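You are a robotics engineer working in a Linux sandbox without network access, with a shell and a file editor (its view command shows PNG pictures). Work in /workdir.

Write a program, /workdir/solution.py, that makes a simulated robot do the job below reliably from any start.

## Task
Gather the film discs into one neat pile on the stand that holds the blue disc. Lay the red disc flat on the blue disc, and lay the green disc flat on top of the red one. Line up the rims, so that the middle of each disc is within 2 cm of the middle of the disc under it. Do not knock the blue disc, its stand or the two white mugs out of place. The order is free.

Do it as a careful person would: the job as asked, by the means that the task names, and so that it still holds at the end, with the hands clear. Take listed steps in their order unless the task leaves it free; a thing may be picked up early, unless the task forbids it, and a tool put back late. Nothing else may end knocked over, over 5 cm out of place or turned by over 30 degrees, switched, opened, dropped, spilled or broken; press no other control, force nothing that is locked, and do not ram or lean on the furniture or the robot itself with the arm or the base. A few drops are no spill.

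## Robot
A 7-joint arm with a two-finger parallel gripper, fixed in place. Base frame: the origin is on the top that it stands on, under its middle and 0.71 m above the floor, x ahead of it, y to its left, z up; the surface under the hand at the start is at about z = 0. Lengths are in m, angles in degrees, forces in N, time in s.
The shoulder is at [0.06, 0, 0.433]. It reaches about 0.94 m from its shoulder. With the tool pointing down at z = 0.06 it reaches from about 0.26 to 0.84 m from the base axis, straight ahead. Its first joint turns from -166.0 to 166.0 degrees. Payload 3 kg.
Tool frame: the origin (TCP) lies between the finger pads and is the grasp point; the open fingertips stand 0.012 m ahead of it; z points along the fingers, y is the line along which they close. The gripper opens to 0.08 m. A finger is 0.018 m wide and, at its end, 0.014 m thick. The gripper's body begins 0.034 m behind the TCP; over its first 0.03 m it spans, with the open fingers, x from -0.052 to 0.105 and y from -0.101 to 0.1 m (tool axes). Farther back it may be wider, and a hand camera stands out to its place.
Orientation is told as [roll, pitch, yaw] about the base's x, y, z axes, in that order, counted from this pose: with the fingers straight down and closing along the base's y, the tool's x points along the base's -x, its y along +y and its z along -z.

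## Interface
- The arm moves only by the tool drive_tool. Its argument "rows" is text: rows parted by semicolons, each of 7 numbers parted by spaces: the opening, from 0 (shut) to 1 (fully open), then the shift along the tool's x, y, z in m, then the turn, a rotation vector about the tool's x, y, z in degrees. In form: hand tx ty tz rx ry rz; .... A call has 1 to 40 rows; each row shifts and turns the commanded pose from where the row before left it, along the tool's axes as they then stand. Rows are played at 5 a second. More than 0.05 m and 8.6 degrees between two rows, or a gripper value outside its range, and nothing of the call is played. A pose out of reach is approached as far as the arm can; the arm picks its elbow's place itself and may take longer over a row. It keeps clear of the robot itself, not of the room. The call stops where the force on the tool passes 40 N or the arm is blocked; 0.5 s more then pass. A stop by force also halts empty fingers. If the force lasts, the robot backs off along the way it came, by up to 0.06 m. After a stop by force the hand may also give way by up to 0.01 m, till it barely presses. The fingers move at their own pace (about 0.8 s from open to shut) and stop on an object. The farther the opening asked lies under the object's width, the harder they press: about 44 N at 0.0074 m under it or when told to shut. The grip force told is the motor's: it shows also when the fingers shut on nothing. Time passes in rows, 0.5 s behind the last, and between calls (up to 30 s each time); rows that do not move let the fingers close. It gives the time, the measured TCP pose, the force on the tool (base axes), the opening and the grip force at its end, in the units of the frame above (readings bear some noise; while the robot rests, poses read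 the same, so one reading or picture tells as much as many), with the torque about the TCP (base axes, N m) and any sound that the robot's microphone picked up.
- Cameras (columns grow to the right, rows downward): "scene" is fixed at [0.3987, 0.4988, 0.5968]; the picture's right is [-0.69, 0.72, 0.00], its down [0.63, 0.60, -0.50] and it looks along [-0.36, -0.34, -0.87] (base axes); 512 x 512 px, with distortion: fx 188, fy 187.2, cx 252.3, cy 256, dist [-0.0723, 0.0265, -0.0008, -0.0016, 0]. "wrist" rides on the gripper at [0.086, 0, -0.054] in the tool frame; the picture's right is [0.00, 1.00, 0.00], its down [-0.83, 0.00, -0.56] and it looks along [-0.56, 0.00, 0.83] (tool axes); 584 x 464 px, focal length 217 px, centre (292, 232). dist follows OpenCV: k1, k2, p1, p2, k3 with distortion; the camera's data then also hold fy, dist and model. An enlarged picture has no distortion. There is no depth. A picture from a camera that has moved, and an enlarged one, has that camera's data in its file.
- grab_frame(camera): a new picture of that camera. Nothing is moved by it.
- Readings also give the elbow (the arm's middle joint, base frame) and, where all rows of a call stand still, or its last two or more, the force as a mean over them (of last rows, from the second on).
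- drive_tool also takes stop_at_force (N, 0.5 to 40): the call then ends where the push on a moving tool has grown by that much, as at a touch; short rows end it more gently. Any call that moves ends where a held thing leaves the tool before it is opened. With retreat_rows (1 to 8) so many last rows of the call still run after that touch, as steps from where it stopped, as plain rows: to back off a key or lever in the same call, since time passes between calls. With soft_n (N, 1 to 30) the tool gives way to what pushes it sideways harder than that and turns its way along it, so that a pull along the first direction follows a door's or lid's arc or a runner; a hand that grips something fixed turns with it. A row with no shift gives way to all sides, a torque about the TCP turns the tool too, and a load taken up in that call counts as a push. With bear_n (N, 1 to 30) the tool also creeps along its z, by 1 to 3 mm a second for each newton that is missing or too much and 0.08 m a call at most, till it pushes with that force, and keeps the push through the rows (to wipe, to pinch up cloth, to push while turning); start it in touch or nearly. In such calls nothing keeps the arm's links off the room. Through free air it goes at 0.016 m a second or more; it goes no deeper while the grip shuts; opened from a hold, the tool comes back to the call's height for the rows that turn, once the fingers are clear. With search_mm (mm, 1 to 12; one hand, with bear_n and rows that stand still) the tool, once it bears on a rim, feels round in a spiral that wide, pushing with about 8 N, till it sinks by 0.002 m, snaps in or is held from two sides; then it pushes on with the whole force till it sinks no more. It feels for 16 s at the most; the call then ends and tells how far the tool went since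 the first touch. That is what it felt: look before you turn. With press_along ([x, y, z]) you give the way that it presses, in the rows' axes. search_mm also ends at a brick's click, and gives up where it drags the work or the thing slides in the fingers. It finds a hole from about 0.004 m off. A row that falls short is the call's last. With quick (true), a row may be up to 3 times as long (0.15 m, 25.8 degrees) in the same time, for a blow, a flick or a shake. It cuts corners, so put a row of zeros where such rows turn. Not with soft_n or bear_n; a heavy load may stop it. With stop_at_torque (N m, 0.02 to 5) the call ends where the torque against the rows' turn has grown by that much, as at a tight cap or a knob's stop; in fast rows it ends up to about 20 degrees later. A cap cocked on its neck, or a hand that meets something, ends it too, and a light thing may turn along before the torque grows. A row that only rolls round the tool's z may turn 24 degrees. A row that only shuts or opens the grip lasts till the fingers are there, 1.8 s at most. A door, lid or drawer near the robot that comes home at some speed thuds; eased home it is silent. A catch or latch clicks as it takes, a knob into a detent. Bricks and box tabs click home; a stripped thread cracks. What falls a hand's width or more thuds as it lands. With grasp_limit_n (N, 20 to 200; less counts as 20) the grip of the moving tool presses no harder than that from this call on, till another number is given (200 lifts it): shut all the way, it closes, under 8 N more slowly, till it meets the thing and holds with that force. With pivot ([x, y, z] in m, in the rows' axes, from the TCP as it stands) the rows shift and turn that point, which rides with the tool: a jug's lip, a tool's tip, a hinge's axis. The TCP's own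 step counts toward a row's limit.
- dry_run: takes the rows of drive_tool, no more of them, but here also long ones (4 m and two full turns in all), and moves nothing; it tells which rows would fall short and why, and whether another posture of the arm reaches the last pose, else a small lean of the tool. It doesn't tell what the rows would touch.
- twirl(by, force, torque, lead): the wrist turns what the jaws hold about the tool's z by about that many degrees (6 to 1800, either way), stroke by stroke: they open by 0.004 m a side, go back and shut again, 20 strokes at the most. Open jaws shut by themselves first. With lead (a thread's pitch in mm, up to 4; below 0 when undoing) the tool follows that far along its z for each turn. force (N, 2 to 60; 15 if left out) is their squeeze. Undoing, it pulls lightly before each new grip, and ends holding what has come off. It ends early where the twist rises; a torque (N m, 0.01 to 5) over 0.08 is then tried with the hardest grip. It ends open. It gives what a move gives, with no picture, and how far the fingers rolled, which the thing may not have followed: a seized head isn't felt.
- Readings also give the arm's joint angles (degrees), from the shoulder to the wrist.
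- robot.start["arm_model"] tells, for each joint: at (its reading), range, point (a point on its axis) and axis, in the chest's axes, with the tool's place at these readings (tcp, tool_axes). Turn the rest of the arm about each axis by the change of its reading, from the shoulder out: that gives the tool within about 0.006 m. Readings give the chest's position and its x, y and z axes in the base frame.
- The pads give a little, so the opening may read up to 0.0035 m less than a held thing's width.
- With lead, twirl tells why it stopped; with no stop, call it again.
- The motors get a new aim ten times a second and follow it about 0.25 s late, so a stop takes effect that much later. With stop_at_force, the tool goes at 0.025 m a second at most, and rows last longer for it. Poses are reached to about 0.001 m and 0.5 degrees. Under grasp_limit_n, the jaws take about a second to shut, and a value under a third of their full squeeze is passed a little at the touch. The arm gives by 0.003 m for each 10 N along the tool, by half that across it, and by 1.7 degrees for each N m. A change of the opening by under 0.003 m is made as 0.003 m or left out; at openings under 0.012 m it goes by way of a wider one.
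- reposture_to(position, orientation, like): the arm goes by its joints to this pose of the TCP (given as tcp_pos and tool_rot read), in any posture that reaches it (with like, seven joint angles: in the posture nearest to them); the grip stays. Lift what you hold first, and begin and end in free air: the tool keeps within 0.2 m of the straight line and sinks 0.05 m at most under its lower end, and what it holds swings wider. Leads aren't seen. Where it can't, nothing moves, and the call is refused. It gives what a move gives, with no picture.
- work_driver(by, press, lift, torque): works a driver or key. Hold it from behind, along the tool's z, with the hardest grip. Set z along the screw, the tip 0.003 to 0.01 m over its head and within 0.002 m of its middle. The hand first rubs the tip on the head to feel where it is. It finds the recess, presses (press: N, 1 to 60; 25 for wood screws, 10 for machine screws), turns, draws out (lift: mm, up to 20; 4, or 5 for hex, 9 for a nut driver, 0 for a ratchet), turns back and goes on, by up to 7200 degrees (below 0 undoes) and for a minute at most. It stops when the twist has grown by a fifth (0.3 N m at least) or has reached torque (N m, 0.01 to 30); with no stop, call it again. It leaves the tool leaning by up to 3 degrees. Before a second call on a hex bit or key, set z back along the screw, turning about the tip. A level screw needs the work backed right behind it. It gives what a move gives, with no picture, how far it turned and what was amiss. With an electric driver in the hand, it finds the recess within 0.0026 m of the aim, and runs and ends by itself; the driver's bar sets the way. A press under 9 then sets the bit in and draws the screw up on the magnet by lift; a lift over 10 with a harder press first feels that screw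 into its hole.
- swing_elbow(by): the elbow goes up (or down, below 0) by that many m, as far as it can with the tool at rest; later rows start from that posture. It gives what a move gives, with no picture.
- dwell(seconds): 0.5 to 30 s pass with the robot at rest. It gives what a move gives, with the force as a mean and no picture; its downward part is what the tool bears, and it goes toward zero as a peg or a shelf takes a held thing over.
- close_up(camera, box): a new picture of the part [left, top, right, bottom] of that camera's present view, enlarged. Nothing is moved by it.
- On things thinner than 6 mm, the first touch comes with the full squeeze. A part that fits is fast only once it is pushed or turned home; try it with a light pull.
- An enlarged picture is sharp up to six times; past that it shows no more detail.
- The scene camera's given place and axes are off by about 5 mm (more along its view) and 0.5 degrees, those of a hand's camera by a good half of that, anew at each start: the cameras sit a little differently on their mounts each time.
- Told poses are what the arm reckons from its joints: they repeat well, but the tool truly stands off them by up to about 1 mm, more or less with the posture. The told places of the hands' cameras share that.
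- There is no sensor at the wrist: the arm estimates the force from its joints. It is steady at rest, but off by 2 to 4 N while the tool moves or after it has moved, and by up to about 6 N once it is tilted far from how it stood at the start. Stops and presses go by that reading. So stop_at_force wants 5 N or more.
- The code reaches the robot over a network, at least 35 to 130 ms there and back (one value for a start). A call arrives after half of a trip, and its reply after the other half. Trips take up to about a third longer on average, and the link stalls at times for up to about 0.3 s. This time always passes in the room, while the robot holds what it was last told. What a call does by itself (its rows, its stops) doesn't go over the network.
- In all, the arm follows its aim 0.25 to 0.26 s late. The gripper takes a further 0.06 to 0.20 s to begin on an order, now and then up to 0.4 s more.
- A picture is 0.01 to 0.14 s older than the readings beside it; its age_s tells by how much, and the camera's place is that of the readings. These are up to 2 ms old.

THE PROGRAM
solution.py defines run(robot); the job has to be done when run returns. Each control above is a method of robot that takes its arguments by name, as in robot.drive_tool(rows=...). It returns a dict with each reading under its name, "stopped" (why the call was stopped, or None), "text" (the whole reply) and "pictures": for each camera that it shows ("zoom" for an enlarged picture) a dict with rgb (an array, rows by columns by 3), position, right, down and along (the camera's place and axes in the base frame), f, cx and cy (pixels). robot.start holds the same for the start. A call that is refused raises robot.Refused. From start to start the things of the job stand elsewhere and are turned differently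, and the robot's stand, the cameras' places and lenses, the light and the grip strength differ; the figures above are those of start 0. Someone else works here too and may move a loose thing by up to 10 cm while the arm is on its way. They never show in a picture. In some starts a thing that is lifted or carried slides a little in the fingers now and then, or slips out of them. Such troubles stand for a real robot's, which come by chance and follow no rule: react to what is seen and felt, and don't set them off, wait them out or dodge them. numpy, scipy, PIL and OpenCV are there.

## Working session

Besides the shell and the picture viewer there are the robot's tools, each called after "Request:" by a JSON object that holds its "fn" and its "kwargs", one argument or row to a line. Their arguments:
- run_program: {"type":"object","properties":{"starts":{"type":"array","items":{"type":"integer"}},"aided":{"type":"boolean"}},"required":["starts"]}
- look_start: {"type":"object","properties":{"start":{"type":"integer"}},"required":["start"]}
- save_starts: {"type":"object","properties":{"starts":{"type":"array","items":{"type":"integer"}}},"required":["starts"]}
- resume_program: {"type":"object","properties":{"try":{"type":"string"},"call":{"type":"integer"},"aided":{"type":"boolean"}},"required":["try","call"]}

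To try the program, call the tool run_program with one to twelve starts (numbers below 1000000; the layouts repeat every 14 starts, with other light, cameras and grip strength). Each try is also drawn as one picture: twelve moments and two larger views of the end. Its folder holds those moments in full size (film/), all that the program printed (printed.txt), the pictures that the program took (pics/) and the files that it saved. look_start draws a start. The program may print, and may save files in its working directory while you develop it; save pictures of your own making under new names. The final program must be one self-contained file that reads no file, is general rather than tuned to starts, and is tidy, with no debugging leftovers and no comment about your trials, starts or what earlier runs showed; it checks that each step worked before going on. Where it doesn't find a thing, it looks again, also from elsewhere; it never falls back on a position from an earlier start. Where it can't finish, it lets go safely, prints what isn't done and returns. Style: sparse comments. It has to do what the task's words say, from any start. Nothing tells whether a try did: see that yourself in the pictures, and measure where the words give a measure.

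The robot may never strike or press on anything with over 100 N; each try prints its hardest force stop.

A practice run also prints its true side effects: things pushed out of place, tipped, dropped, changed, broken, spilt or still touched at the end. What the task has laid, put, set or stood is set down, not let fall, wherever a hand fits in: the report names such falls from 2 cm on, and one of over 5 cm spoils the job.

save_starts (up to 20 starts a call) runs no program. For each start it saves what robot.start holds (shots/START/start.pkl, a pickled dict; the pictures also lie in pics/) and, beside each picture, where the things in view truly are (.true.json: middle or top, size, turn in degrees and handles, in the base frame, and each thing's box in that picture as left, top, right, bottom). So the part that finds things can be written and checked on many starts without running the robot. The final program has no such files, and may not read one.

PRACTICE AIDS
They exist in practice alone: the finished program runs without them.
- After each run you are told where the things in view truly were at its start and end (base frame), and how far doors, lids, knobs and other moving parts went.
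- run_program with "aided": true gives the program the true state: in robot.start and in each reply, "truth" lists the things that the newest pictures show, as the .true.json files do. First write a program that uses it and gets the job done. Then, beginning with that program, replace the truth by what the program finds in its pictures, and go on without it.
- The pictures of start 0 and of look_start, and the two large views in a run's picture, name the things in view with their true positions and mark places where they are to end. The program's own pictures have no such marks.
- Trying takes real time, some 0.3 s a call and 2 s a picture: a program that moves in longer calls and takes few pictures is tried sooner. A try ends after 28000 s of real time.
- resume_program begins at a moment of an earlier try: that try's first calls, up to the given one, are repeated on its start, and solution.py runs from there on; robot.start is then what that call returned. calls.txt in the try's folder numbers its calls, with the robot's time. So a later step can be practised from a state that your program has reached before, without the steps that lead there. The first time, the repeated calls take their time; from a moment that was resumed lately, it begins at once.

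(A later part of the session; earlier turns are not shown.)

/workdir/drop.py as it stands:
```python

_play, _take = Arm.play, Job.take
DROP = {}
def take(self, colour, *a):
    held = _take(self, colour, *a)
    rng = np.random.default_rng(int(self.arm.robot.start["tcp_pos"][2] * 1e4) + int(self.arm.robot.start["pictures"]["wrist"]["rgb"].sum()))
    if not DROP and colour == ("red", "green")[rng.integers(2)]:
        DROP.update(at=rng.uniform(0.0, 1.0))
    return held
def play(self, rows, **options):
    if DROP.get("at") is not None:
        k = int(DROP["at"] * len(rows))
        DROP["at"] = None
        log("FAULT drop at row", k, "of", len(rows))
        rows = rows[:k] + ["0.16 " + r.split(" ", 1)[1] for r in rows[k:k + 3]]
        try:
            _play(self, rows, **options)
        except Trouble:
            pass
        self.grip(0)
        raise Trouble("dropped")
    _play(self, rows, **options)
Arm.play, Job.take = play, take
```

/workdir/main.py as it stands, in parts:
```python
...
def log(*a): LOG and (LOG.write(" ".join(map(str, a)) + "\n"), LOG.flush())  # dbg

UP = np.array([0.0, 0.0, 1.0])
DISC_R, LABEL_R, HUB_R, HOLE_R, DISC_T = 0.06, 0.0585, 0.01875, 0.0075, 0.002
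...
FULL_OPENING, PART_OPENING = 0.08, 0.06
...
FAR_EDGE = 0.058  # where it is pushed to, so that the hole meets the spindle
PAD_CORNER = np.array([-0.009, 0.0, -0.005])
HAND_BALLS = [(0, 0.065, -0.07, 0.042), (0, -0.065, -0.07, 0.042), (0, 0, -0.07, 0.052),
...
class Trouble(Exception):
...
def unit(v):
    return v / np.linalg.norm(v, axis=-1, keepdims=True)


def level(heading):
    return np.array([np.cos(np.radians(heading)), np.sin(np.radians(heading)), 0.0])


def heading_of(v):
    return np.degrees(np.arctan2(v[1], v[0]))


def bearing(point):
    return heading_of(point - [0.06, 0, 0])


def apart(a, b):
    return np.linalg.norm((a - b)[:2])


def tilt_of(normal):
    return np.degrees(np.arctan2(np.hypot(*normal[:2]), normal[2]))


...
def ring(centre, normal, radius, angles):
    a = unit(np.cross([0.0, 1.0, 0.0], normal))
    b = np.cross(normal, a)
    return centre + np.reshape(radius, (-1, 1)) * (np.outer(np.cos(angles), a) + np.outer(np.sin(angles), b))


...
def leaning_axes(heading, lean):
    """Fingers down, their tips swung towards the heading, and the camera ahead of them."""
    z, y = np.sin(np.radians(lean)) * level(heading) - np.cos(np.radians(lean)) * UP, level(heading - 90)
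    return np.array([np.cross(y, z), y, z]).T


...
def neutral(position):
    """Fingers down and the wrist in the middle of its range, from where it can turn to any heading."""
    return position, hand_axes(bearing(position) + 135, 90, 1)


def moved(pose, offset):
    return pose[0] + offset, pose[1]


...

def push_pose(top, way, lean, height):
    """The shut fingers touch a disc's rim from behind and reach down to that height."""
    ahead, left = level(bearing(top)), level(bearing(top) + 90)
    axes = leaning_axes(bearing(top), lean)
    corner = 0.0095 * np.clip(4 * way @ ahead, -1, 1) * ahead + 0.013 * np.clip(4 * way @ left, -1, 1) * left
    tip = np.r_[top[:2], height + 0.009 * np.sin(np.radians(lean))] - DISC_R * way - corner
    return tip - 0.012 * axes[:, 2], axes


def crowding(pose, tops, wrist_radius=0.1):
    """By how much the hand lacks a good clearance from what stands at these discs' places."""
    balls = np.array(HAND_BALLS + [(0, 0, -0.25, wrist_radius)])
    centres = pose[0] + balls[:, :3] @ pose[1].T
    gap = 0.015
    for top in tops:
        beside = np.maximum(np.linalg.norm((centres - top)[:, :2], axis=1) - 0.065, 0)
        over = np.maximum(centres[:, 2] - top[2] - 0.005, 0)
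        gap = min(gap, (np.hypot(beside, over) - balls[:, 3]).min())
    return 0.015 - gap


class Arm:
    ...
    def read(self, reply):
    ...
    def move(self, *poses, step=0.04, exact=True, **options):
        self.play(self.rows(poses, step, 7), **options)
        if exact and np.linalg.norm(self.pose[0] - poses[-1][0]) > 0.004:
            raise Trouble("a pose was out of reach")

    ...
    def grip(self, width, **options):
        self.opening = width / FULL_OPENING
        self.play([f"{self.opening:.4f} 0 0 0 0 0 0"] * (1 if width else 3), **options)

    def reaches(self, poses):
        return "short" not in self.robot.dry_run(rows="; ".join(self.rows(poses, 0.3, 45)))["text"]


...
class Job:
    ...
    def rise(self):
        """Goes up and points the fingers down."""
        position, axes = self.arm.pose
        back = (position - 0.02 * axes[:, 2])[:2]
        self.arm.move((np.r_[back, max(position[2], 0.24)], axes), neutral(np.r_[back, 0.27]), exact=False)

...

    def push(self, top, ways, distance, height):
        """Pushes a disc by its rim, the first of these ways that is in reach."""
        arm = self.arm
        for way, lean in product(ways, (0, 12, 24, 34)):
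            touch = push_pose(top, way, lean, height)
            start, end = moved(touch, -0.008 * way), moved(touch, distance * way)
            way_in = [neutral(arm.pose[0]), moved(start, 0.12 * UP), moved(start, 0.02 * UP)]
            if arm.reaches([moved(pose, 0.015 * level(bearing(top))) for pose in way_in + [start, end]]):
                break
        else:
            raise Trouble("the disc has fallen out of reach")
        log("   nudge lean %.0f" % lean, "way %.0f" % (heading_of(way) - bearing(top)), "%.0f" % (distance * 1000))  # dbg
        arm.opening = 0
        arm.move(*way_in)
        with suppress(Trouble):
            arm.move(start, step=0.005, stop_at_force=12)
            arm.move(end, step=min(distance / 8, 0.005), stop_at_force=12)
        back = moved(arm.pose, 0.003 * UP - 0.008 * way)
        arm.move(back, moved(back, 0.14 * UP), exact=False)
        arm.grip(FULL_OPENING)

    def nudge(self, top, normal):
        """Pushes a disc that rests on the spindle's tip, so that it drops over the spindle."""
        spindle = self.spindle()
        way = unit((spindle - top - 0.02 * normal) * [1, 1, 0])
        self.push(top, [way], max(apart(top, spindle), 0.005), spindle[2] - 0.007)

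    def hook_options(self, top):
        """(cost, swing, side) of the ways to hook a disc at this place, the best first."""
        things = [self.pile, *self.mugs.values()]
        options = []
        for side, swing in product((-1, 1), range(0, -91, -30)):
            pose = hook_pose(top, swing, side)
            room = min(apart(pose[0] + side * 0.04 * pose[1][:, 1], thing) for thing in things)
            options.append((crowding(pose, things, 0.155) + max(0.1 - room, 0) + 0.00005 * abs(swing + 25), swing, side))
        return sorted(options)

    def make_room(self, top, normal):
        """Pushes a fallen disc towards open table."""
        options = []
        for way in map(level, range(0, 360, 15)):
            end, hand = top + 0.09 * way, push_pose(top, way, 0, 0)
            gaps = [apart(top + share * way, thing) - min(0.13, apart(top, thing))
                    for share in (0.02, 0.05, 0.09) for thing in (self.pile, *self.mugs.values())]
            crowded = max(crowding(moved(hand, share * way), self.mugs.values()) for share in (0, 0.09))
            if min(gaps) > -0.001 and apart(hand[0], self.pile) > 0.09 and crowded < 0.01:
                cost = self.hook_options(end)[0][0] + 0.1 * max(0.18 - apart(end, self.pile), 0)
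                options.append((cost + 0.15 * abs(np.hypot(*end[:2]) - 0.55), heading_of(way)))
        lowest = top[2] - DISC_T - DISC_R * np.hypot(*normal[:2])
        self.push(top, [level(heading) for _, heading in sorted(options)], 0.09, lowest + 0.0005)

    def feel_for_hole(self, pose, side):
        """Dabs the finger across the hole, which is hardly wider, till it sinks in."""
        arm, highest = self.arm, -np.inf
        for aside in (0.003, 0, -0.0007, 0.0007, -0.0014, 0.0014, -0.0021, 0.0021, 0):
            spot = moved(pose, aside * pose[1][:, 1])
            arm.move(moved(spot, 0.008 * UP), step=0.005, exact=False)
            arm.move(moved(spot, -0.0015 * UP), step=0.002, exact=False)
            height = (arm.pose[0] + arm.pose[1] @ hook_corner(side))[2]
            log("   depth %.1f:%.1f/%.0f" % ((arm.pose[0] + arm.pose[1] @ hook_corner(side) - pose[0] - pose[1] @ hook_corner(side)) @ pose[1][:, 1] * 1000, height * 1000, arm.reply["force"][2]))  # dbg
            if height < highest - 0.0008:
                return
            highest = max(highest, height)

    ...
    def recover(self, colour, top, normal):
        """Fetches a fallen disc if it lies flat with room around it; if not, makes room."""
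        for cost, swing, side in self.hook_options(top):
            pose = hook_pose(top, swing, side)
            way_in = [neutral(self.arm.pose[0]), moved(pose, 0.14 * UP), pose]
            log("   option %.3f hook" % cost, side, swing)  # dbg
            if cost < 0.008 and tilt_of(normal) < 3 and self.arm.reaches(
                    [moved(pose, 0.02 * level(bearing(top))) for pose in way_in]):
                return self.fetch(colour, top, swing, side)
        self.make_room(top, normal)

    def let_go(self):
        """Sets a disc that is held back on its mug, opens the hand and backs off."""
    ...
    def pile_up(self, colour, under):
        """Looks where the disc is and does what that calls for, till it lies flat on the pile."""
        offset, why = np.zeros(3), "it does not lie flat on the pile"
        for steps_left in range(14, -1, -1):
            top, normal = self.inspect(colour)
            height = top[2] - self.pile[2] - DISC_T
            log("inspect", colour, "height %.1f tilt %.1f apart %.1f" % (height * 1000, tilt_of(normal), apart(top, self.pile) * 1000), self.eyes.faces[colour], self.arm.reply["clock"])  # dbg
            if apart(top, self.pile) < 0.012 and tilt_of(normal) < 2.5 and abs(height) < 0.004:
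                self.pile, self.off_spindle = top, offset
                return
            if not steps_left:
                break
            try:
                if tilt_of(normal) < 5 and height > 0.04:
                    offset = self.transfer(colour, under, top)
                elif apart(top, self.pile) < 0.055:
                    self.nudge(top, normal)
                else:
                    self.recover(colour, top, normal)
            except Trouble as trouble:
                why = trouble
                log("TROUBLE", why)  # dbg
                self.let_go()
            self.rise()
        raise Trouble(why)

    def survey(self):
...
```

```bash
cd /workdir && cp main.py main_v4.py && python - <<'EOF'
s=open('main.py').read()

a=s.index('def push_pose('); b=s.index('def crowding(')
s=s[:a]+'''def push_pose(top, way, lean, height):
    """The shut fingers touch a disc's rim from behind and reach down to that height."""
    ahead, left = level(bearing(top)), level(bearing(top) + 90)
    axes = leaning_axes(bearing(top), lean)
    corner = 0.0095 * np.clip(4 * way @ ahead, -1, 1) * ahead + 0.013 * np.clip(4 * way @ left, -1, 1) * left
    tip = np.r_[top[:2], height + 0.009 * np.sin(np.radians(lean))] - DISC_R * way - corner
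    return tip - 0.012 * axes[:, 2], axes


'''+s[b:]

a=s.index('    def push(self'); b=s.index('    def hook_options(')
s=s[:a]+'''    def nudge(self, top, normal):
        """Pushes a disc that rests on the spindle's tip by its rim, so that it drops over the spindle."""
        arm, spindle = self.arm, self.spindle()
        way, distance = unit((spindle - top - 0.02 * normal) * [1, 1, 0]), max(apart(top, spindle), 0.005)
        for lean in (0, 12, 24, 34):
            touch = push_pose(top, way, lean, spindle[2] - 0.007)
            start, end = moved(touch, -0.008 * way), moved(touch, distance * way)
            way_in = [neutral(arm.pose[0]), moved(start, 0.12 * UP), moved(start, 0.02 * UP)]
            if arm.reaches(way_in + [start, end], spare=0.015):
                break
        else:
            raise Trouble("the rim of the disc is out of reach")
        log("   nudge lean %.0f" % lean, "way %.0f" % (heading_of(way) - bearing(top)), "%.0f" % (distance * 1000))  # dbg
        arm.opening = 0
        arm.move(*way_in)
        with suppress(Trouble):
            arm.move(start, step=0.005, stop_at_force=12)
            arm.move(end, step=min(distance / 8, 0.005), stop_at_force=12)
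        arm.withdraw(0.003 * UP - 0.008 * way)

'''+s[b:]

a=s.index('    def make_room('); b=s.index('    def feel_for_hole(')
s=s[:a]+'''    def drag_options(self, top, normal):
        """(cost, pose of the touch, shift) of the ways to drag a disc to where it can be hooked, the best first."""
        things = [self.pile, *self.mugs.values()]
        touches = [(spot + 0.012 * UP, leaning_axes(bearing(top) + swing, 0))
                   for spot in ring(top, normal, 0.04, np.arange(8) * np.pi / 4) for swing in range(-270, 1, 45)]
        touches = sorted(touches, key=lambda pose: crowding(pose, things) + 2 * pose[0][2])[:20]
        options = []
        for way, distance in product(map(level, range(0, 360, 15)), (0.06, 0.12)):
            shifts, end = np.outer([0, 0.25, 0.5, 1], distance * way), top + distance * way
            if any(apart(top + shift, thing) < min(0.13, apart(top, thing)) for shift in shifts for thing in things):
                continue
            cost = self.hook_options(end)[0][0] + 0.1 * max(0.18 - apart(end, self.pile), 0)
            cost += 0.15 * abs(np.hypot(*end[:2]) - 0.55)
            for pose in touches:
                crowded = max(crowding(moved(pose, shift), things) for shift in shifts)
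                if crowded < 0.012:
                    options.append((cost + crowded + 2 * pose[0][2], pose, shifts[-1]))
        return sorted(options, key=lambda option: option[0])

    def make_room(self, top, normal):
        """Drags a fallen disc towards open table, with the fingertips on its face."""
        arm = self.arm
        for cost, touch, shift in self.drag_options(top, normal)[:40]:
            way_in = [neutral(arm.pose[0]), moved(touch, 0.14 * UP), moved(touch, 0.012 * UP)]
            if arm.reaches(way_in + [touch, moved(touch, shift)], spare=0.015):
                break
        else:
            raise Trouble("the disc has fallen out of reach")
        log("   nudge drag %.3f" % cost, touch[0] * 1000, shift * 1000)  # dbg
        arm.opening = 0
        arm.move(*way_in)
        with suppress(Trouble):
            arm.move(moved(touch, -0.003 * UP), step=0.002, stop_at_force=5)
        log("   nudge touch", arm.pose[0] * 1000, arm.reply["force"])  # dbg
        with suppress(Trouble):
            arm.shift(shift, step=0.006, bear_n=5, stop_at_force=15)
        log("   nudge end", arm.pose[0] * 1000, arm.reply["force"])  # dbg
        arm.withdraw(0.01 * UP)

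'''+s[b:]

s=s.replace('''    def reaches(self, poses):
        return''','''    def withdraw(self, offset):
        back = moved(self.pose, offset)
        self.move(back, moved(back, 0.14 * UP), exact=False)
        self.grip(FULL_OPENING)

    def reaches(self, poses, spare=0.0):
        poses = [moved(pose, spare * level(bearing(pose[0]))) for pose in poses]
        return''')
s=s.replace('''            if cost < 0.008 and tilt_of(normal) < 3 and self.arm.reaches(
                    [moved(pose, 0.02 * level(bearing(top))) for pose in way_in]):
''','''            if cost < 0.008 and tilt_of(normal) < 3 and self.arm.reaches(way_in, spare=0.02):
''')
s=s.replace('''            log("   option %.3f hook" % cost, side, swing)  # dbg
''','''            if cost < 0.008 or (cost, swing, side) == self.hook_options(top)[0]: log("   option %.3f hook" % cost, side, swing)  # dbg
''')
open('main.py','w').write(s)
EOF
cat main.py drop.py > solution.py && python -c "import ast;ast.parse(open('solution.py').read())"
```

```text
(no output)
```

Request:
{"fn": "run_program", "kwargs": {
  "starts": [0,2,6,12],
  "aided": true
}}

```text
start 0: the program ran to its end; ended at 173 s after 164 calls; force stops 0; side effects: none; picture: runs/041_start0/film.png
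truly, at the start (base frame, m): film disc middle [0.039, 0.535, 0.096], turned -45.0 degrees; film disc middle [0.438, 0.552, 0.023], turned -45.0 degrees; film disc middle [0.516, 0.262, 0.096], turned -45.0 degrees; mug middle [0.052, 0.547, 0.048], turned 45.0 degrees
truly, at the end (base frame, m): film disc middle [0.437, 0.551, 0.024], turned -71.0 degrees; film disc middle [0.437, 0.552, 0.023], turned -45.0 degrees; film disc middle [0.438, 0.552, 0.026], turned -162.0 degrees; first disc stand middle [0.438, 0.552, 0.017], turned -45.0 degrees; mug middle [0.529, 0.275, 0.048], turned 45.0 degrees
The red and the green disc lie flat on the blue one.

start 2: the program ran to its end; ended at 394 s after 480 calls; force stops 0; side effects: disc was pushed out of place; disc doesn't lie flat; picture: runs/041_start2/film.png
truly, at the start (base frame, m): film disc middle [0.06, 0.626, 0.096], turned -45.0 degrees; film disc middle [0.438, 0.622, 0.023], turned -45.0 degrees; film disc middle [0.516, 0.332, 0.096], turned -45.0 degrees; mug middle [0.073, 0.638, 0.048], turned 45.0 degrees
truly, at the end (base frame, m): film disc middle [0.369, 0.528, 0.01], turned -73.0 degrees; film disc middle [0.394, 0.556, 0.014], turned -39.0 degrees; film disc middle [0.522, 0.334, 0.096], turned -66.0 degrees; mug middle [0.533, 0.342, 0.048], turned 47.0 degrees; first disc stand middle [0.439, 0.623, 0.017], turned -45.0 degrees
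Not done: the green disc on the red one (the green disc is out of reach).

start 6: the program ran to its end; ended at 310 s after 177 calls; force stops 0; side effects: disc tipped; disc was dropped, not set down; disc doesn't lie flat; film disc was let fall 17 cm into its place; picture: runs/041_start6/film.png
truly, at the start (base frame, m): film disc middle [0.269, 0.579, 0.096], turned -45.0 degrees; film disc middle [0.509, 0.552, 0.023], turned -45.0 degrees; film disc middle [0.587, 0.262, 0.096], turned -45.0 degrees; mug middle [0.282, 0.592, 0.048], turned 45.0 degrees
truly, at the end (base frame, m): film disc middle [0.496, 0.563, 0.031], turned -111.0 degrees; film disc middle [0.514, 0.546, 0.023], turned -40.0 degrees; film disc middle [0.587, 0.262, 0.096], turned -45.0 degrees; first disc stand middle [0.512, 0.547, 0.017], turned -45.0 degrees; mug middle [0.282, 0.592, 0.048], turned 45.0 degrees; mug middle [0.599, 0.275, 0.048], turned 45.0 degrees
Not done: the red disc on the blue one and the green disc on the red one (dropped).

start 12: the program ran to its end; ended at 114 s after 613 calls; force stops 0; side effects: disc was dropped, not set down; disc doesn't lie flat; film disc was let fall 18 cm into its place; picture: runs/041_start12/film.png
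truly, at the start (base frame, m): film disc middle [0.123, 0.726, 0.096], turned -45.0 degrees; film disc middle [0.509, 0.552, 0.023], turned -45.0 degrees; film disc middle [0.587, 0.262, 0.096], turned -45.0 degrees; mug middle [0.135, 0.738, 0.048], turned 45.0 degrees
truly, at the end (base frame, m): film disc middle [0.57, 0.626, 0.015], turned -58.0 degrees; film disc middle [0.508, 0.55, 0.023], turned -53.0 degrees; film disc middle [0.587, 0.262, 0.096], turned -45.0 degrees; first disc stand middle [0.509, 0.552, 0.017], turned -45.0 degrees; mug middle [0.599, 0.275, 0.048], turned 45.0 degrees
Not done: the red disc on the blue one and the green disc on the red one (the disc has fallen out of reach).
```

```bash
cd /workdir && for s in 0 2 6 12; do echo "== $s"; grep -E "^inspect|TROUBLE|FAULT|nudge|hook|!!" runs/041_start$s/log.txt | cut -c1-150 | uniq | head -40; done
```

```text
== 0
inspect red height 70.0 tilt 0.2 apart 399.8 red 6.6
inspect red height 0.5 tilt 0.1 apart 1.1 red 45.6
inspect green height 69.4 tilt 0.1 apart 300.6 green 48.1
FAULT drop at row 3 of 7
!! clock: 61.6 | tcp_pos: [0.4034, 0.4984, 0.2126] | tool_rot: [-63.9, 0.9, 105.6] | force: [0.2, 0.0, 0.1] | torque: [0.09, 0.19, -0.1] | grip_width:
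TROUBLE dropped
inspect green height -27.4 tilt 0.4 apart 150.4 bare 72.7
   option 0.016 hook -1 -90
   nudge drag 0.045 [518.  475.8  13.7] [-103.9  -60.     0. ]
!! clock: 81.3 | tcp_pos: [0.5194, 0.4758, 0.0154] | tool_rot: [0.0, -0.2, 177.5] | force: [-0.8, 0.1, 0.4] | torque: [-0.04, -0.21, 0.05] | grip_widt
   nudge touch [519.4 475.8  15.4] [-0.8, 0.1, 0.4]
   nudge end [415.2 415.3  15. ] [2.1, -0.4, 5.0]
inspect green height -28.1 tilt 0.6 apart 157.9 bare 97.5
   option 0.006 hook 1 -60
   hooked 0.0485 22.5
inspect green height 67.0 tilt 0.3 apart 300.1 bare 131.5
inspect green height 1.0 tilt 0.0 apart 1.8 green 172.7
== 2
inspect red height 70.0 tilt 0.0 apart 380.6 red 8.0
inspect red height -0.2 tilt 0.2 apart 0.8 red 43.9
inspect green height 69.9 tilt 0.1 apart 300.3 green 46.5
FAULT drop at row 5 of 7
!! clock: 59.6 | tcp_pos: [0.3976, 0.6033, 0.2119] | tool_rot: [-61.2, -0.3, 113.6] | force: [-1.2, -0.5, 0.3] | torque: [0.0, -0.14, 0.16] | grip_wid
TROUBLE dropped
inspect green height -9.2 tilt 15.4 apart 92.0 green 71.2
   option 0.000 hook 1 -30
   option 0.001 hook -1 0
   option 0.002 hook 1 0
   option 0.004 hook -1 -30
   nudge drag 0.041 [356.2 520.8  20.5] [ -60.  -103.9    0. ]
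!! clock: 80.9 | tcp_pos: [0.3569, 0.5214, 0.0216] | tool_rot: [0.3, 0.0, -30.6] | force: [-0.3, -0.1, 1.2] | torque: [0.18, 0.07, 0.17] | grip_width:
   nudge touch [356.9 521.4  21.6] [-0.3, -0.1, 1.2]
   nudge end [296.8 417.4  13.8] [0.7, 2.3, 4.5]
inspect green height -24.7 tilt 0.1 apart 199.7 green 97.9
   option 0.000 hook -1 -30
   hooked 0.0486 17.1
inspect green height 69.7 tilt 0.1 apart 296.8 green 139.0
TROUBLE the red disc was not found lying on the stand
inspect green height 69.4 tilt 0.1 apart 296.8 green 177.0
TROUBLE the red disc was not found lying on the stand
inspect green height 69.8 tilt 0.1 apart 299.6 green 214.8
TROUBLE the red disc was not found lying on the stand
inspect green height 69.7 tilt 0.0 apart 299.5 green 253.3
TROUBLE the red disc was not found lying on the stand
inspect green height 69.7 tilt 0.1 apart 301.4 green 289.9
TROUBLE the red disc was not found lying on the stand
inspect green height 69.6 tilt 0.1 apart 301.7 green 325.6
TROUBLE the red disc was not found lying on the stand
inspect green height 69.6 tilt 0.0 apart 300.0 green 363.4
!! clock: 371.6 | tcp_pos: [0.4277, 0.332, 0.1348] | tool_rot: [-82.2, -0.2, 90.7] | force: [0.0, -0.9, -1.8] | torque: [0.0, -0.35, 0.43] | grip_widt
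TROUBLE the arm was stopped (stopped in row 2: the arm was blocked (forearm on something outside); the commanded pose is now the measured one)
!! clock: 373.7 | tcp_pos: [0.3962, 0.3307, 0.1505] | tool_rot: [-82.1, 0.1, 90.8] | force: [-0.4, -1.5, -1.5] | torque: [0.05, -0.54, 0.38] | grip_wi
!! clock: 376.4 | tcp_pos: [0.4648, 0.3195, 0.23] | tool_rot: [-26.0, -9.5, 52.6] | force: [0.5, 0.1, -1.0] | torque: [-0.09, 0.1, 0.1] | grip_width: 
inspect green height 69.2 tilt 0.3 apart 300.2 green 376.4
TROUBLE the green disc is out of reach
!! clock: 379.8 | tcp_pos: [0.4552, 0.3203, 0.2408] | tool_rot: [-24.2, -9.1, 55.3] | force: [0.3, 1.4, -1.0] | torque: [-0.08, -0.06, -0.15] | grip_w
!! clock: 380.6 | tcp_pos: [0.4568, 0.3192, 0.2405] | tool_rot: [-23.1, -9.0, 54.5] | force: [0.6, 0.0, -1.6] | torque: [-0.19, -0.1, 0.01] | grip_wid
inspect green height 69.3 tilt 0.3 apart 299.9 green 380.6
== 6
inspect red height 70.4 tilt 0.2 apart 240.1 red 5.2
FAULT drop at row 3 of 7
!! clock: 18.8 | tcp_pos: [0.4303, 0.5375, 0.2161] | tool_rot: [-64.3, 0.0, 116.3] | force: [1.7, 1.3, -2.0] | torque: [-0.28, -0.24, 0.13] | grip_wid
TROUBLE dropped
inspect red height -5.0 tilt 10.6 apart 44.3 bare 32.3
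   nudge lean 12 way -116 44
inspect red height -4.6 tilt 10.9 apart 40.8 bare 53.7
   nudge lean 0 way -115 41
inspect red height -4.0 tilt 10.3 apart 37.2 bare 74.5
   nudge lean 0 way -114 37
inspect red height -3.6 tilt 10.9 apart 34.0 bare 95.5
   nudge lean 0 way -114 34
inspect red height -3.3 tilt 10.9 apart 32.9 bare 116.5
   nudge lean 0 way -114 33
inspect red height -2.9 tilt 10.8 apart 30.8 bare 137.6
   nudge lean 0 way -114 31
inspect red height -2.6 tilt 10.3 apart 30.5 bare 158.7
   nudge lean 0 way -113 31
inspect red height -2.3 tilt 10.9 apart 26.6 bare 179.7
   nudge lean 0 way -112 27
inspect red height -2.0 tilt 10.9 apart 24.3 bare 201.1
   nudge lean 0 way -110 24
inspect red height -1.6 tilt 10.8 apart 22.5 bare 222.0
   nudge lean 0 way -111 23
inspect red height -1.2 tilt 10.4 apart 20.8 bare 243.2
   nudge lean 0 way -107 21
inspect red height -1.2 tilt 10.8 apart 18.4 bare 264.4
   nudge lean 0 way -106 18
inspect red height -1.2 tilt 10.4 apart 19.1 bare 286.1
   nudge lean 0 way -100 19
inspect red height -1.1 tilt 10.9 apart 15.9 bare 307.8
== 12
inspect red height 70.4 tilt 0.2 apart 422.4 red 6.2
FAULT drop at row 4 of 11
!! clock: 18.8 | tcp_pos: [0.3241, 0.6003, 0.2143] | tool_rot: [-68.5, -1.4, 108.3] | force: [-0.6, -4.4, 3.1] | torque: [0.03, 0.58, 0.27] | grip_wid
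TROUBLE dropped
inspect red height -10.9 tilt 13.9 apart 97.0 red 29.6
   option 0.008 hook -1 -90
TROUBLE the disc has fallen out of reach
inspect red height -10.7 tilt 13.9 apart 97.2 red 35.8
   option 0.008 hook -1 -90
TROUBLE the disc has fallen out of reach
inspect red height -10.7 tilt 13.9 apart 97.1 red 42.1
   option 0.008 hook -1 -90
TROUBLE the disc has fallen out of reach
inspect red height -10.8 tilt 13.9 apart 97.3 red 48.6
   option 0.008 hook -1 -90
TROUBLE the disc has fallen out of reach
inspect red height -10.7 tilt 13.9 apart 97.3 red 55.0
   option 0.008 hook -1 -90
TROUBLE the disc has fallen out of reach
inspect red height -10.6 tilt 13.9 apart 96.9 red 61.2
   option 0.008 hook -1 -90
TROUBLE the disc has fallen out of reach
inspect red height -10.6 tilt 13.9 apart 96.9 red 67.5
   option 0.008 hook -1 -90
TROUBLE the disc has fallen out of reach
inspect red height -10.9 tilt 13.9 apart 97.2 red 73.9
   option 0.008 hook -1 -90
TROUBLE the disc has fallen out of reach
inspect red height -10.8 tilt 13.9 apart 97.2 red 80.2
   option 0.008 hook -1 -90
TROUBLE the disc has fallen out of reach
inspect red height -11.0 tilt 13.8 apart 97.0 red 86.4
   option 0.008 hook -1 -90
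TROUBLE the disc has fallen out of reach
inspect red height -10.8 tilt 13.9 apart 97.1 red 92.8
   option 0.008 hook -1 -90
TROUBLE the disc has fallen out of reach
inspect red height -10.7 tilt 13.9 apart 97.0 red 99.0
   option 0.008 hook -1 -90
TROUBLE the disc has fallen out of reach
```

View /workdir/runs/041_start2/film.png

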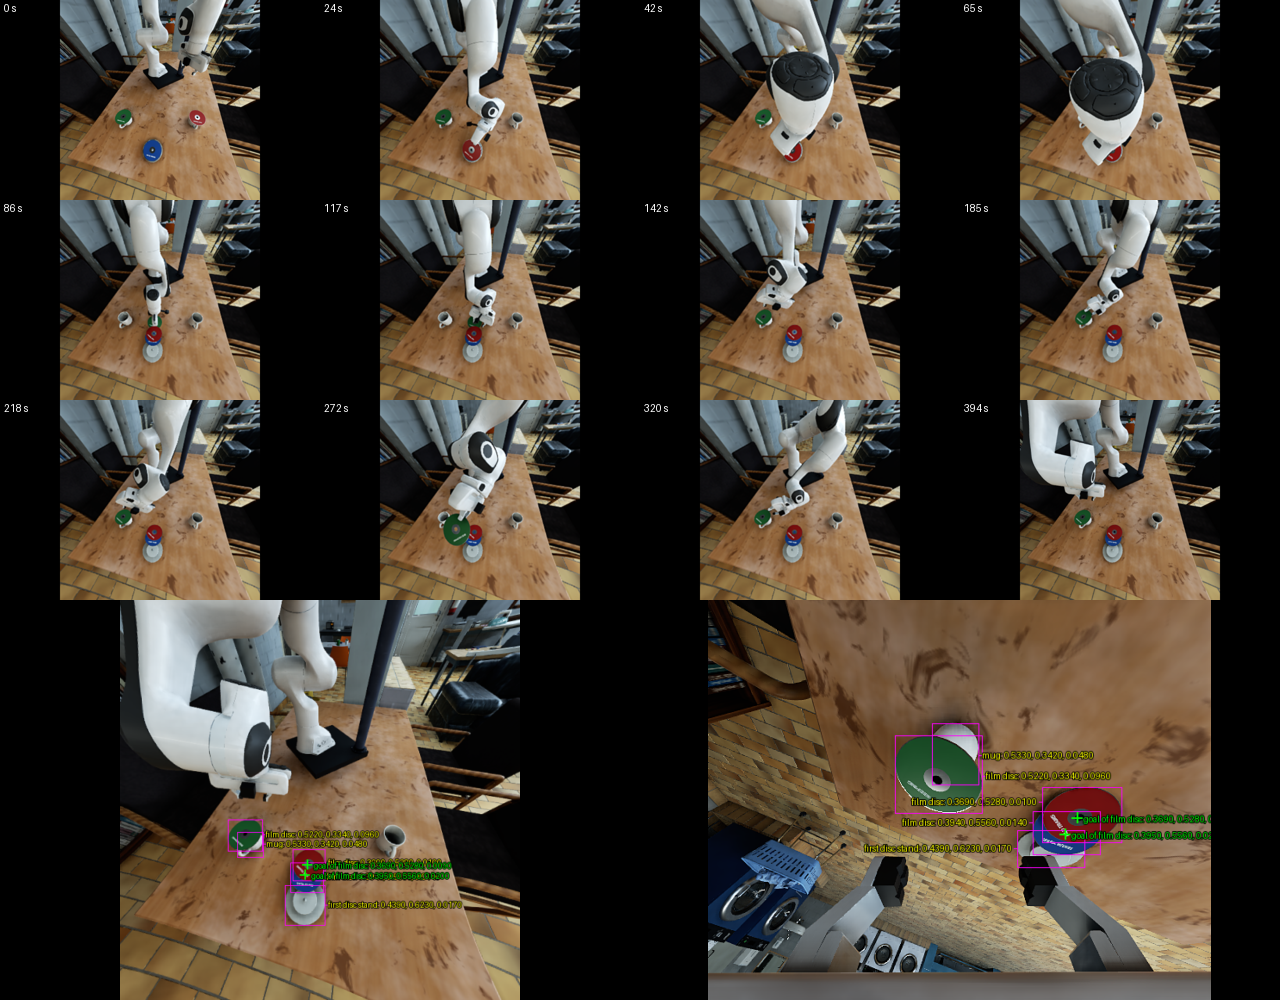

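```bash
cd /workdir && grep -n "" runs/041_start2/calls.txt | sed -n '70,110p' | cut -c1-120; ls runs/041_start2/pics | sed -n '1,200p' | tr '\n' ' ' | cut -c1-2500
```

```text
70:70 53.7 s grab_frame
71:71 53.8 s close_up
72:72 55.7 s drive_tool
73:73 57.4 s drive_tool
74:74 59.6 s drive_tool
75:75 61.0 s drive_tool
76:76 62.3 s drive_tool
77:77 64.9 s drive_tool
78:78 67.7 s drive_tool
79:79 67.8 s grab_frame
80:80 67.9 s close_up
81:81 68.0 s close_up
82:82 68.3 s grab_frame
83:83 68.4 s close_up
84:84 68.7 s grab_frame
85:85 68.8 s close_up
86:86 69.1 s grab_frame
87:87 69.2 s close_up
88:88 71.2 s drive_tool
89:89 71.3 s grab_frame
90:90 71.4 s close_up
91:91 71.7 s dry_run
92:92 78.6 s drive_tool
93:93 80.9 s drive_tool
94:94 86.3 s drive_tool
95:95 87.9 s drive_tool
96:96 89.3 s drive_tool
97:97 94.4 s drive_tool
98:98 96.4 s drive_tool
99:99 96.5 s grab_frame
100:100 96.5 s close_up
101:101 96.7 s close_up
102:102 97.9 s drive_tool
103:103 98.0 s grab_frame
104:104 98.1 s close_up
105:105 98.2 s dry_run
106:106 103.4 s drive_tool
107:107 105.4 s drive_tool
108:108 105.4 s grab_frame
109:109 105.5 s close_up
110:110 107.6 s drive_tool
000_scene.json 000_scene.png 000_wrist.json 000_wrist.png 001_wrist.json 001_wrist.png 002_zoom.json 002_zoom.png 003_wrist.json 003_wrist.png 004_zoom.json 004_zoom.png 005_wrist.json 005_wrist.png 006_zoom.json 006_zoom.png 008_wrist.json 008_wrist.png 009_zoom.json 009_zoom.png 012_wrist.json 012_wrist.png 013_zoom.json 013_zoom.png 016_wrist.json 016_wrist.png 017_zoom.json 017_zoom.png 019_wrist.json 019_wrist.png 020_zoom.json 020_zoom.png 024_wrist.json 024_wrist.png 025_zoom.json 025_zoom.png 030_wrist.json 030_wrist.png 031_zoom.json 031_zoom.png 033_wrist.json 033_wrist.png 034_zoom.json 034_zoom.png 035_wrist.json 035_wrist.png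 036_zoom.json 036_zoom.png 037_zoom.json 037_zoom.png 040_wrist.json 040_wrist.png 041_zoom.json 041_zoom.png 042_zoom.json 042_zoom.png 048_wrist.json 048_wrist.png 049_zoom.json 049_zoom.png 052_wrist.json 052_wrist.png 053_zoom.json 053_zoom.png 058_wrist.json 058_wrist.png 059_zoom.json 059_zoom.png 063_wrist.json 063_wrist.png 064_zoom.json 064_zoom.png 066_wrist.json 066_wrist.png 067_zoom.json 067_zoom.png 071_wrist.json 071_wrist.png 072_zoom.json 072_zoom.png 074_wrist.json 074_wrist.png 075_zoom.json 075_zoom.png 079_wrist.json 079_wrist.png 080_zoom.json 080_zoom.png 090_wrist.json 090_wrist.png 091_zoom.json 091_zoom.png 092_zoom.json 092_zoom.png 093_wrist.json 093_wrist.png 094_zoom.json 094_zoom.png 095_wrist.json 095_wrist.png 096_zoom.json 096_zoom.png 097_scene.json 097_scene.png 098_zoom.json 098_zoom.png 100_wrist.json 100_wrist.png 101_zoom.json 101_zoom.png 113_wrist.json 113_wrist.png 114_zoom.json 114_zoom.png 115_zoom.json 115_zoom.png 117_wrist.json 117_wrist.png 118_zoom.json 118_zoom.png 123_wrist.json 123_wrist.png 124_zoom.json 124_zoom.png 146_wrist.json 146_wrist.png 147_zoom.json 147_zoom.png 148_zoom.json 148_zoom.png 150_wrist.json 150_wrist.png 151_zoom.json 151_zoom.png 155_wrist.json 155_wrist.png 156_zoom.json 156_zoom.png 158_wrist.json 158_wrist.png 159_zoom.json 159_zoom.png 162_wrist.json 162_wrist.png 163_zoom.json 163_zoom.png 168_wrist.json 168_wrist.png 169_zoom.json 169_zoom.png 171_wrist.json 171_wrist.png 172_zoom.json 172_zoom.png 174_wrist.json 174_wrist.png 175_zoom.json 175_zoom.png 177_wrist.json 177_wrist.png 178_zoom.json 178_zoom.png 187_wrist.json 187_wrist.png 188_zoom.json 188_zoom.png 191_wrist.json 191_wrist.png 192_zoom.json 192_zoom.png 194_wrist.json 194_wrist.png 195_zoom.json 195_zoom.png 199_wrist.json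 199_wrist.png 200_zoom.json 200_zoom.png 204_wrist.j
```

```bash
cd /workdir && python - <<'EOF'
from PIL import Image
ims=[Image.open(f'runs/041_start2/pics/{n}.png').convert('RGB') for n in ('090_wrist','100_wrist','101_zoom','113_wrist')]
W=Image.new('RGB',(584*2,464*2))
for i,im in enumerate(ims): W.paste(im.resize((584,464)),(584*(i%2),464*(i//2)))
W.save('tmp.png')
EOF
```

```text
(no output)
```

View /workdir/tmp.png

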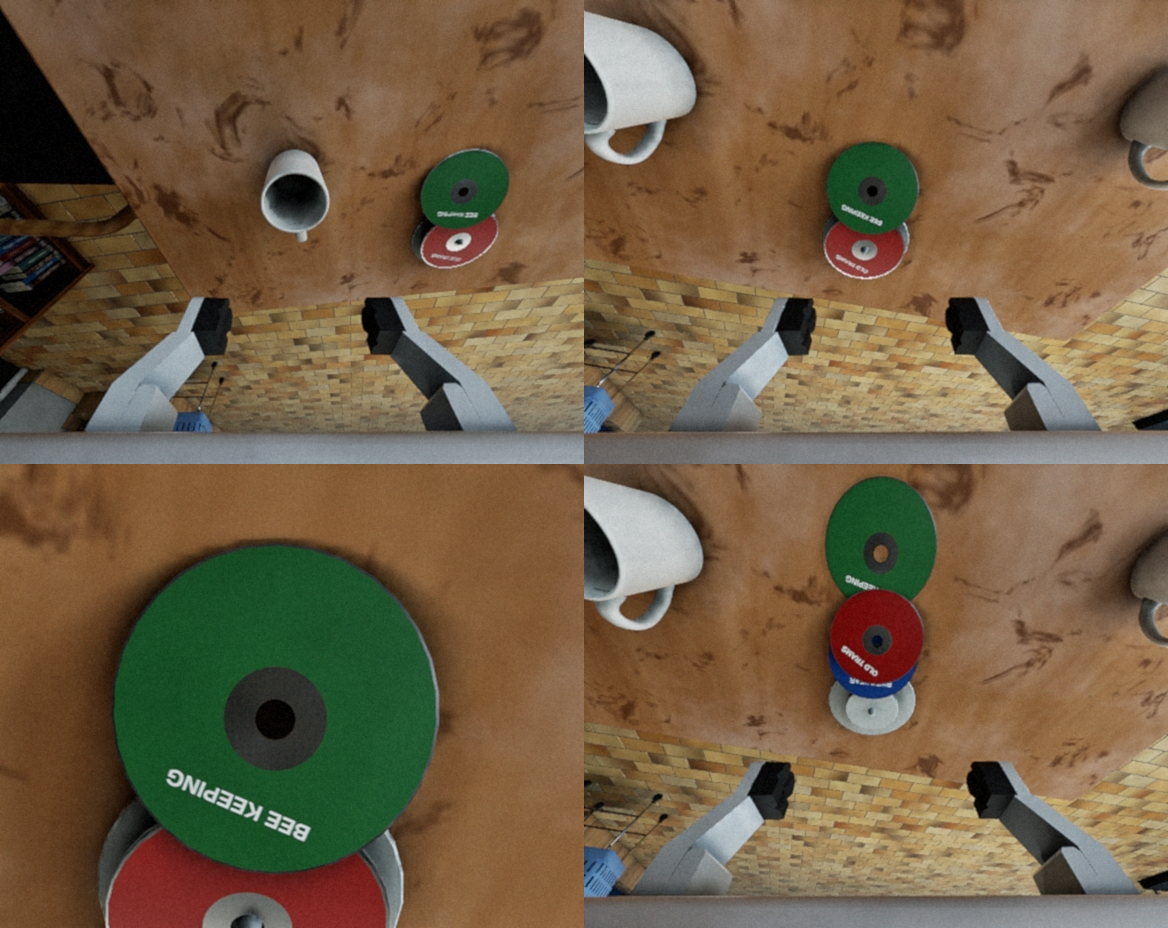

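```bash
cd /workdir && grep -E "option [0-9.]+ -?1|TROUBLE" runs/041_start2/log.txt | cut -c1-110 | head -40; python - <<'EOF'
s=open('main.py').read()

a=s.index('def push_pose('); b=s.index('def crowding(')
s=s[:a]+'''def push_poses(top, way, height):
    """The shut fingers, upright or leaning, stand just behind a disc's rim and reach down to that height."""
    ahead, left = level(bearing(top)), level(bearing(top) + 90)
    corner = 0.0095 * np.clip(4 * way @ ahead, -1, 1) * ahead + 0.013 * np.clip(4 * way @ left, -1, 1) * left
    for lean in (0, 12, 24, 34):
        axes = leaning_axes(bearing(top), lean)
        tip = np.r_[top[:2], height + 0.009 * np.sin(np.radians(lean))] - (DISC_R + RUN_UP) * way - corner
        yield tip - 0.012 * axes[:, 2], axes


def drag_poses(top):
    """The shut fingers stand upright just over a disc's face."""
    for heading, swing in product(range(0, 360, 45), range(0, -271, -45)):
        yield top + 0.04 * level(heading) + 0.014 * UP, leaning_axes(bearing(top) + swing, 0)


'''+s[b:]
s=s.replace('''PAD_CORNER =''','''RUN_UP = 0.008  # between the fingers and the rim that they are to push
PAD_CORNER =''',1)

a=s.index('    def nudge(self'); b=s.index('    def hook_options(')
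s=s[:a]+'''    def slide(self, strokes, **options):
        """Slides a disc with the shut fingers, by the first (pose, shift) that is in reach."""
        arm = self.arm
        for start, shift in strokes:
            way_in = [neutral(arm.pose[0]), moved(start, 0.12 * UP), moved(start, 0.02 * UP)]
            if arm.reaches(way_in + [start, moved(start, shift)], spare=0.015):
                break
        else:
            raise Trouble("the disc has fallen where the hand can't get at it")
        log("   nudge", options, start[0] * 1000, "lean %.0f" % tilt_of(-start[1][:, 2]), shift * 1000)  # dbg
        arm.opening = 0
        arm.move(*way_in)
        with suppress(Trouble):
            arm.move(start, step=0.005, stop_at_force=12)
            arm.shift(shift, step=min(np.linalg.norm(shift) / 10, 0.005), stop_at_force=12, **options)
        back = moved(arm.pose, 0.012 * UP if options else 0.003 * UP - RUN_UP * unit(shift))
        arm.move(back, moved(back, 0.14 * UP), exact=False)
        arm.grip(FULL_OPENING)

    def nudge(self, top, normal):
        """Pushes a disc that rests on the spindle's tip by its rim, so that it drops over the spindle."""
        spindle = self.spindle()
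        way = unit((spindle - top - 0.02 * normal) * [1, 1, 0])
        shift = (RUN_UP + max(apart(top, spindle), 0.005)) * way
        self.slide((pose, shift) for pose in push_poses(top, way, spindle[2] - 0.007))

'''+s[b:]

a=s.index('    def drag_options('); b=s.index('    def feel_for_hole(')
s=s[:a]+'''    def make_room(self, top, normal):
        """Drags a fallen disc towards open table. One that leans is pushed, as pressing it would tip the pile."""
        mugs, flat = list(self.mugs.values()), tilt_of(normal) < 3
        lowest = top[2] - DISC_T - DISC_R * np.hypot(*normal[:2])
        touches = sorted(drag_poses(top), key=lambda pose: crowding(pose, mugs) - 0.1 * apart(pose[0], self.pile))
        strokes = []
        for way, distance in product(map(level, range(0, 360, 15)), (0.06, 0.11)):
            shifts, end = np.outer([0, 0.25, 0.5, 1], distance * way), top + distance * way
            if any(apart(top + shift, thing) < min(0.13, apart(top, thing)) - 0.001
                   for shift, thing in product(shifts, mugs + [self.pile])):
                continue
            cost = self.hook_options(end)[0][0] + 0.1 * max(0.18 - apart(end, self.pile), 0)
            cost += 0.15 * abs(np.hypot(*end[:2]) - 0.55)
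            for pose in touches[:20] if flat else push_poses(top, way, lowest + 0.001):
                path = [moved(pose, shift) for shift in shifts]
                crowded = max(crowding(stop, mugs) for stop in path)
                if crowded < 0.012 and min(apart(stop[0], self.pile) for stop in path) > 0.09:
                    strokes.append((cost + crowded, (pose, shifts[-1])))
        strokes = [stroke for _, stroke in sorted(strokes, key=lambda item: item[0])[:60]]
        self.slide(strokes, **({"bear_n": 5} if flat else {}))

'''+s[b:]

a=s.index('    def withdraw('); b=s.index('    def reaches(')
s=s[:a]+s[b:]

s=s.replace('''        offset, why = np.zeros(3), "it does not lie flat on the pile"
''','''        offset, troubles = np.zeros(3), []
''')
s=s.replace('''                why = trouble
                log("TROUBLE", why)  # dbg
                self.let_go()
            self.rise()
        raise Trouble(why)
''','''                log("TROUBLE", trouble)  # dbg
                troubles.append(str(trouble))
                if troubles.count(str(trouble)) == 3:
                    raise
                self.let_go()
            self.rise()
        raise Trouble(f"the {colour} disc does not lie flat on the pile")
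''')
open('main.py','w').write(s)
EOF
cat main.py drop.py > solution.py && python -c "import ast;ast.parse(open('solution.py').read())"
```

```text
   option 0.004 -1 -45 -35 []
   option 0.004 -1 -45 -35 []
TROUBLE dropped
   option 0.004 -1 -55 -35 []
TROUBLE the red disc was not found lying on the stand
   option 0.007 -1 -35 -35 []
TROUBLE the red disc was not found lying on the stand
   option 0.007 -1 -65 -35 []
TROUBLE the red disc was not found lying on the stand
   option 0.010 -1 -75 -35 []
TROUBLE the red disc was not found lying on the stand
   option 0.019 -1 -45 -35 []
TROUBLE the red disc was not found lying on the stand
   option 0.019 -1 -55 -35 []
TROUBLE the red disc was not found lying on the stand
   option 0.022 -1 -35 -35 []
TROUBLE the arm was stopped (stopped in row 2: the arm was blocked (forearm on something outside); the command
   option 0.022 -1 -65 -35 []
   option 0.025 -1 -65 -25 []
   option 0.026 -1 -75 -35 []
   option 0.028 -1 -65 -15 []
   option 0.029 -1 -75 -25 []
   option 0.030 1 45 15 []
   option 0.030 1 45 75 []
   option 0.030 1 55 15 []
   option 0.031 1 55 75 []
   option 0.032 -1 -75 -15 []
   option 0.033 1 35 15 []
   option 0.034 1 35 75 []
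   option 0.034 1 65 15 []
   option 0.034 -1 -45 -35 []
   option 0.034 1 65 75 []
   option 0.035 -1 -55 -35 []
   option 0.036 1 75 15 []
   option 0.037 -1 -45 -25 []
   option 0.037 -1 -35 -35 []
   option 0.037 1 75 75 []
   option 0.037 -1 -55 -25 []
   option 0.040 1 45 25 []
   option 0.040 -1 -35 -25 []
```

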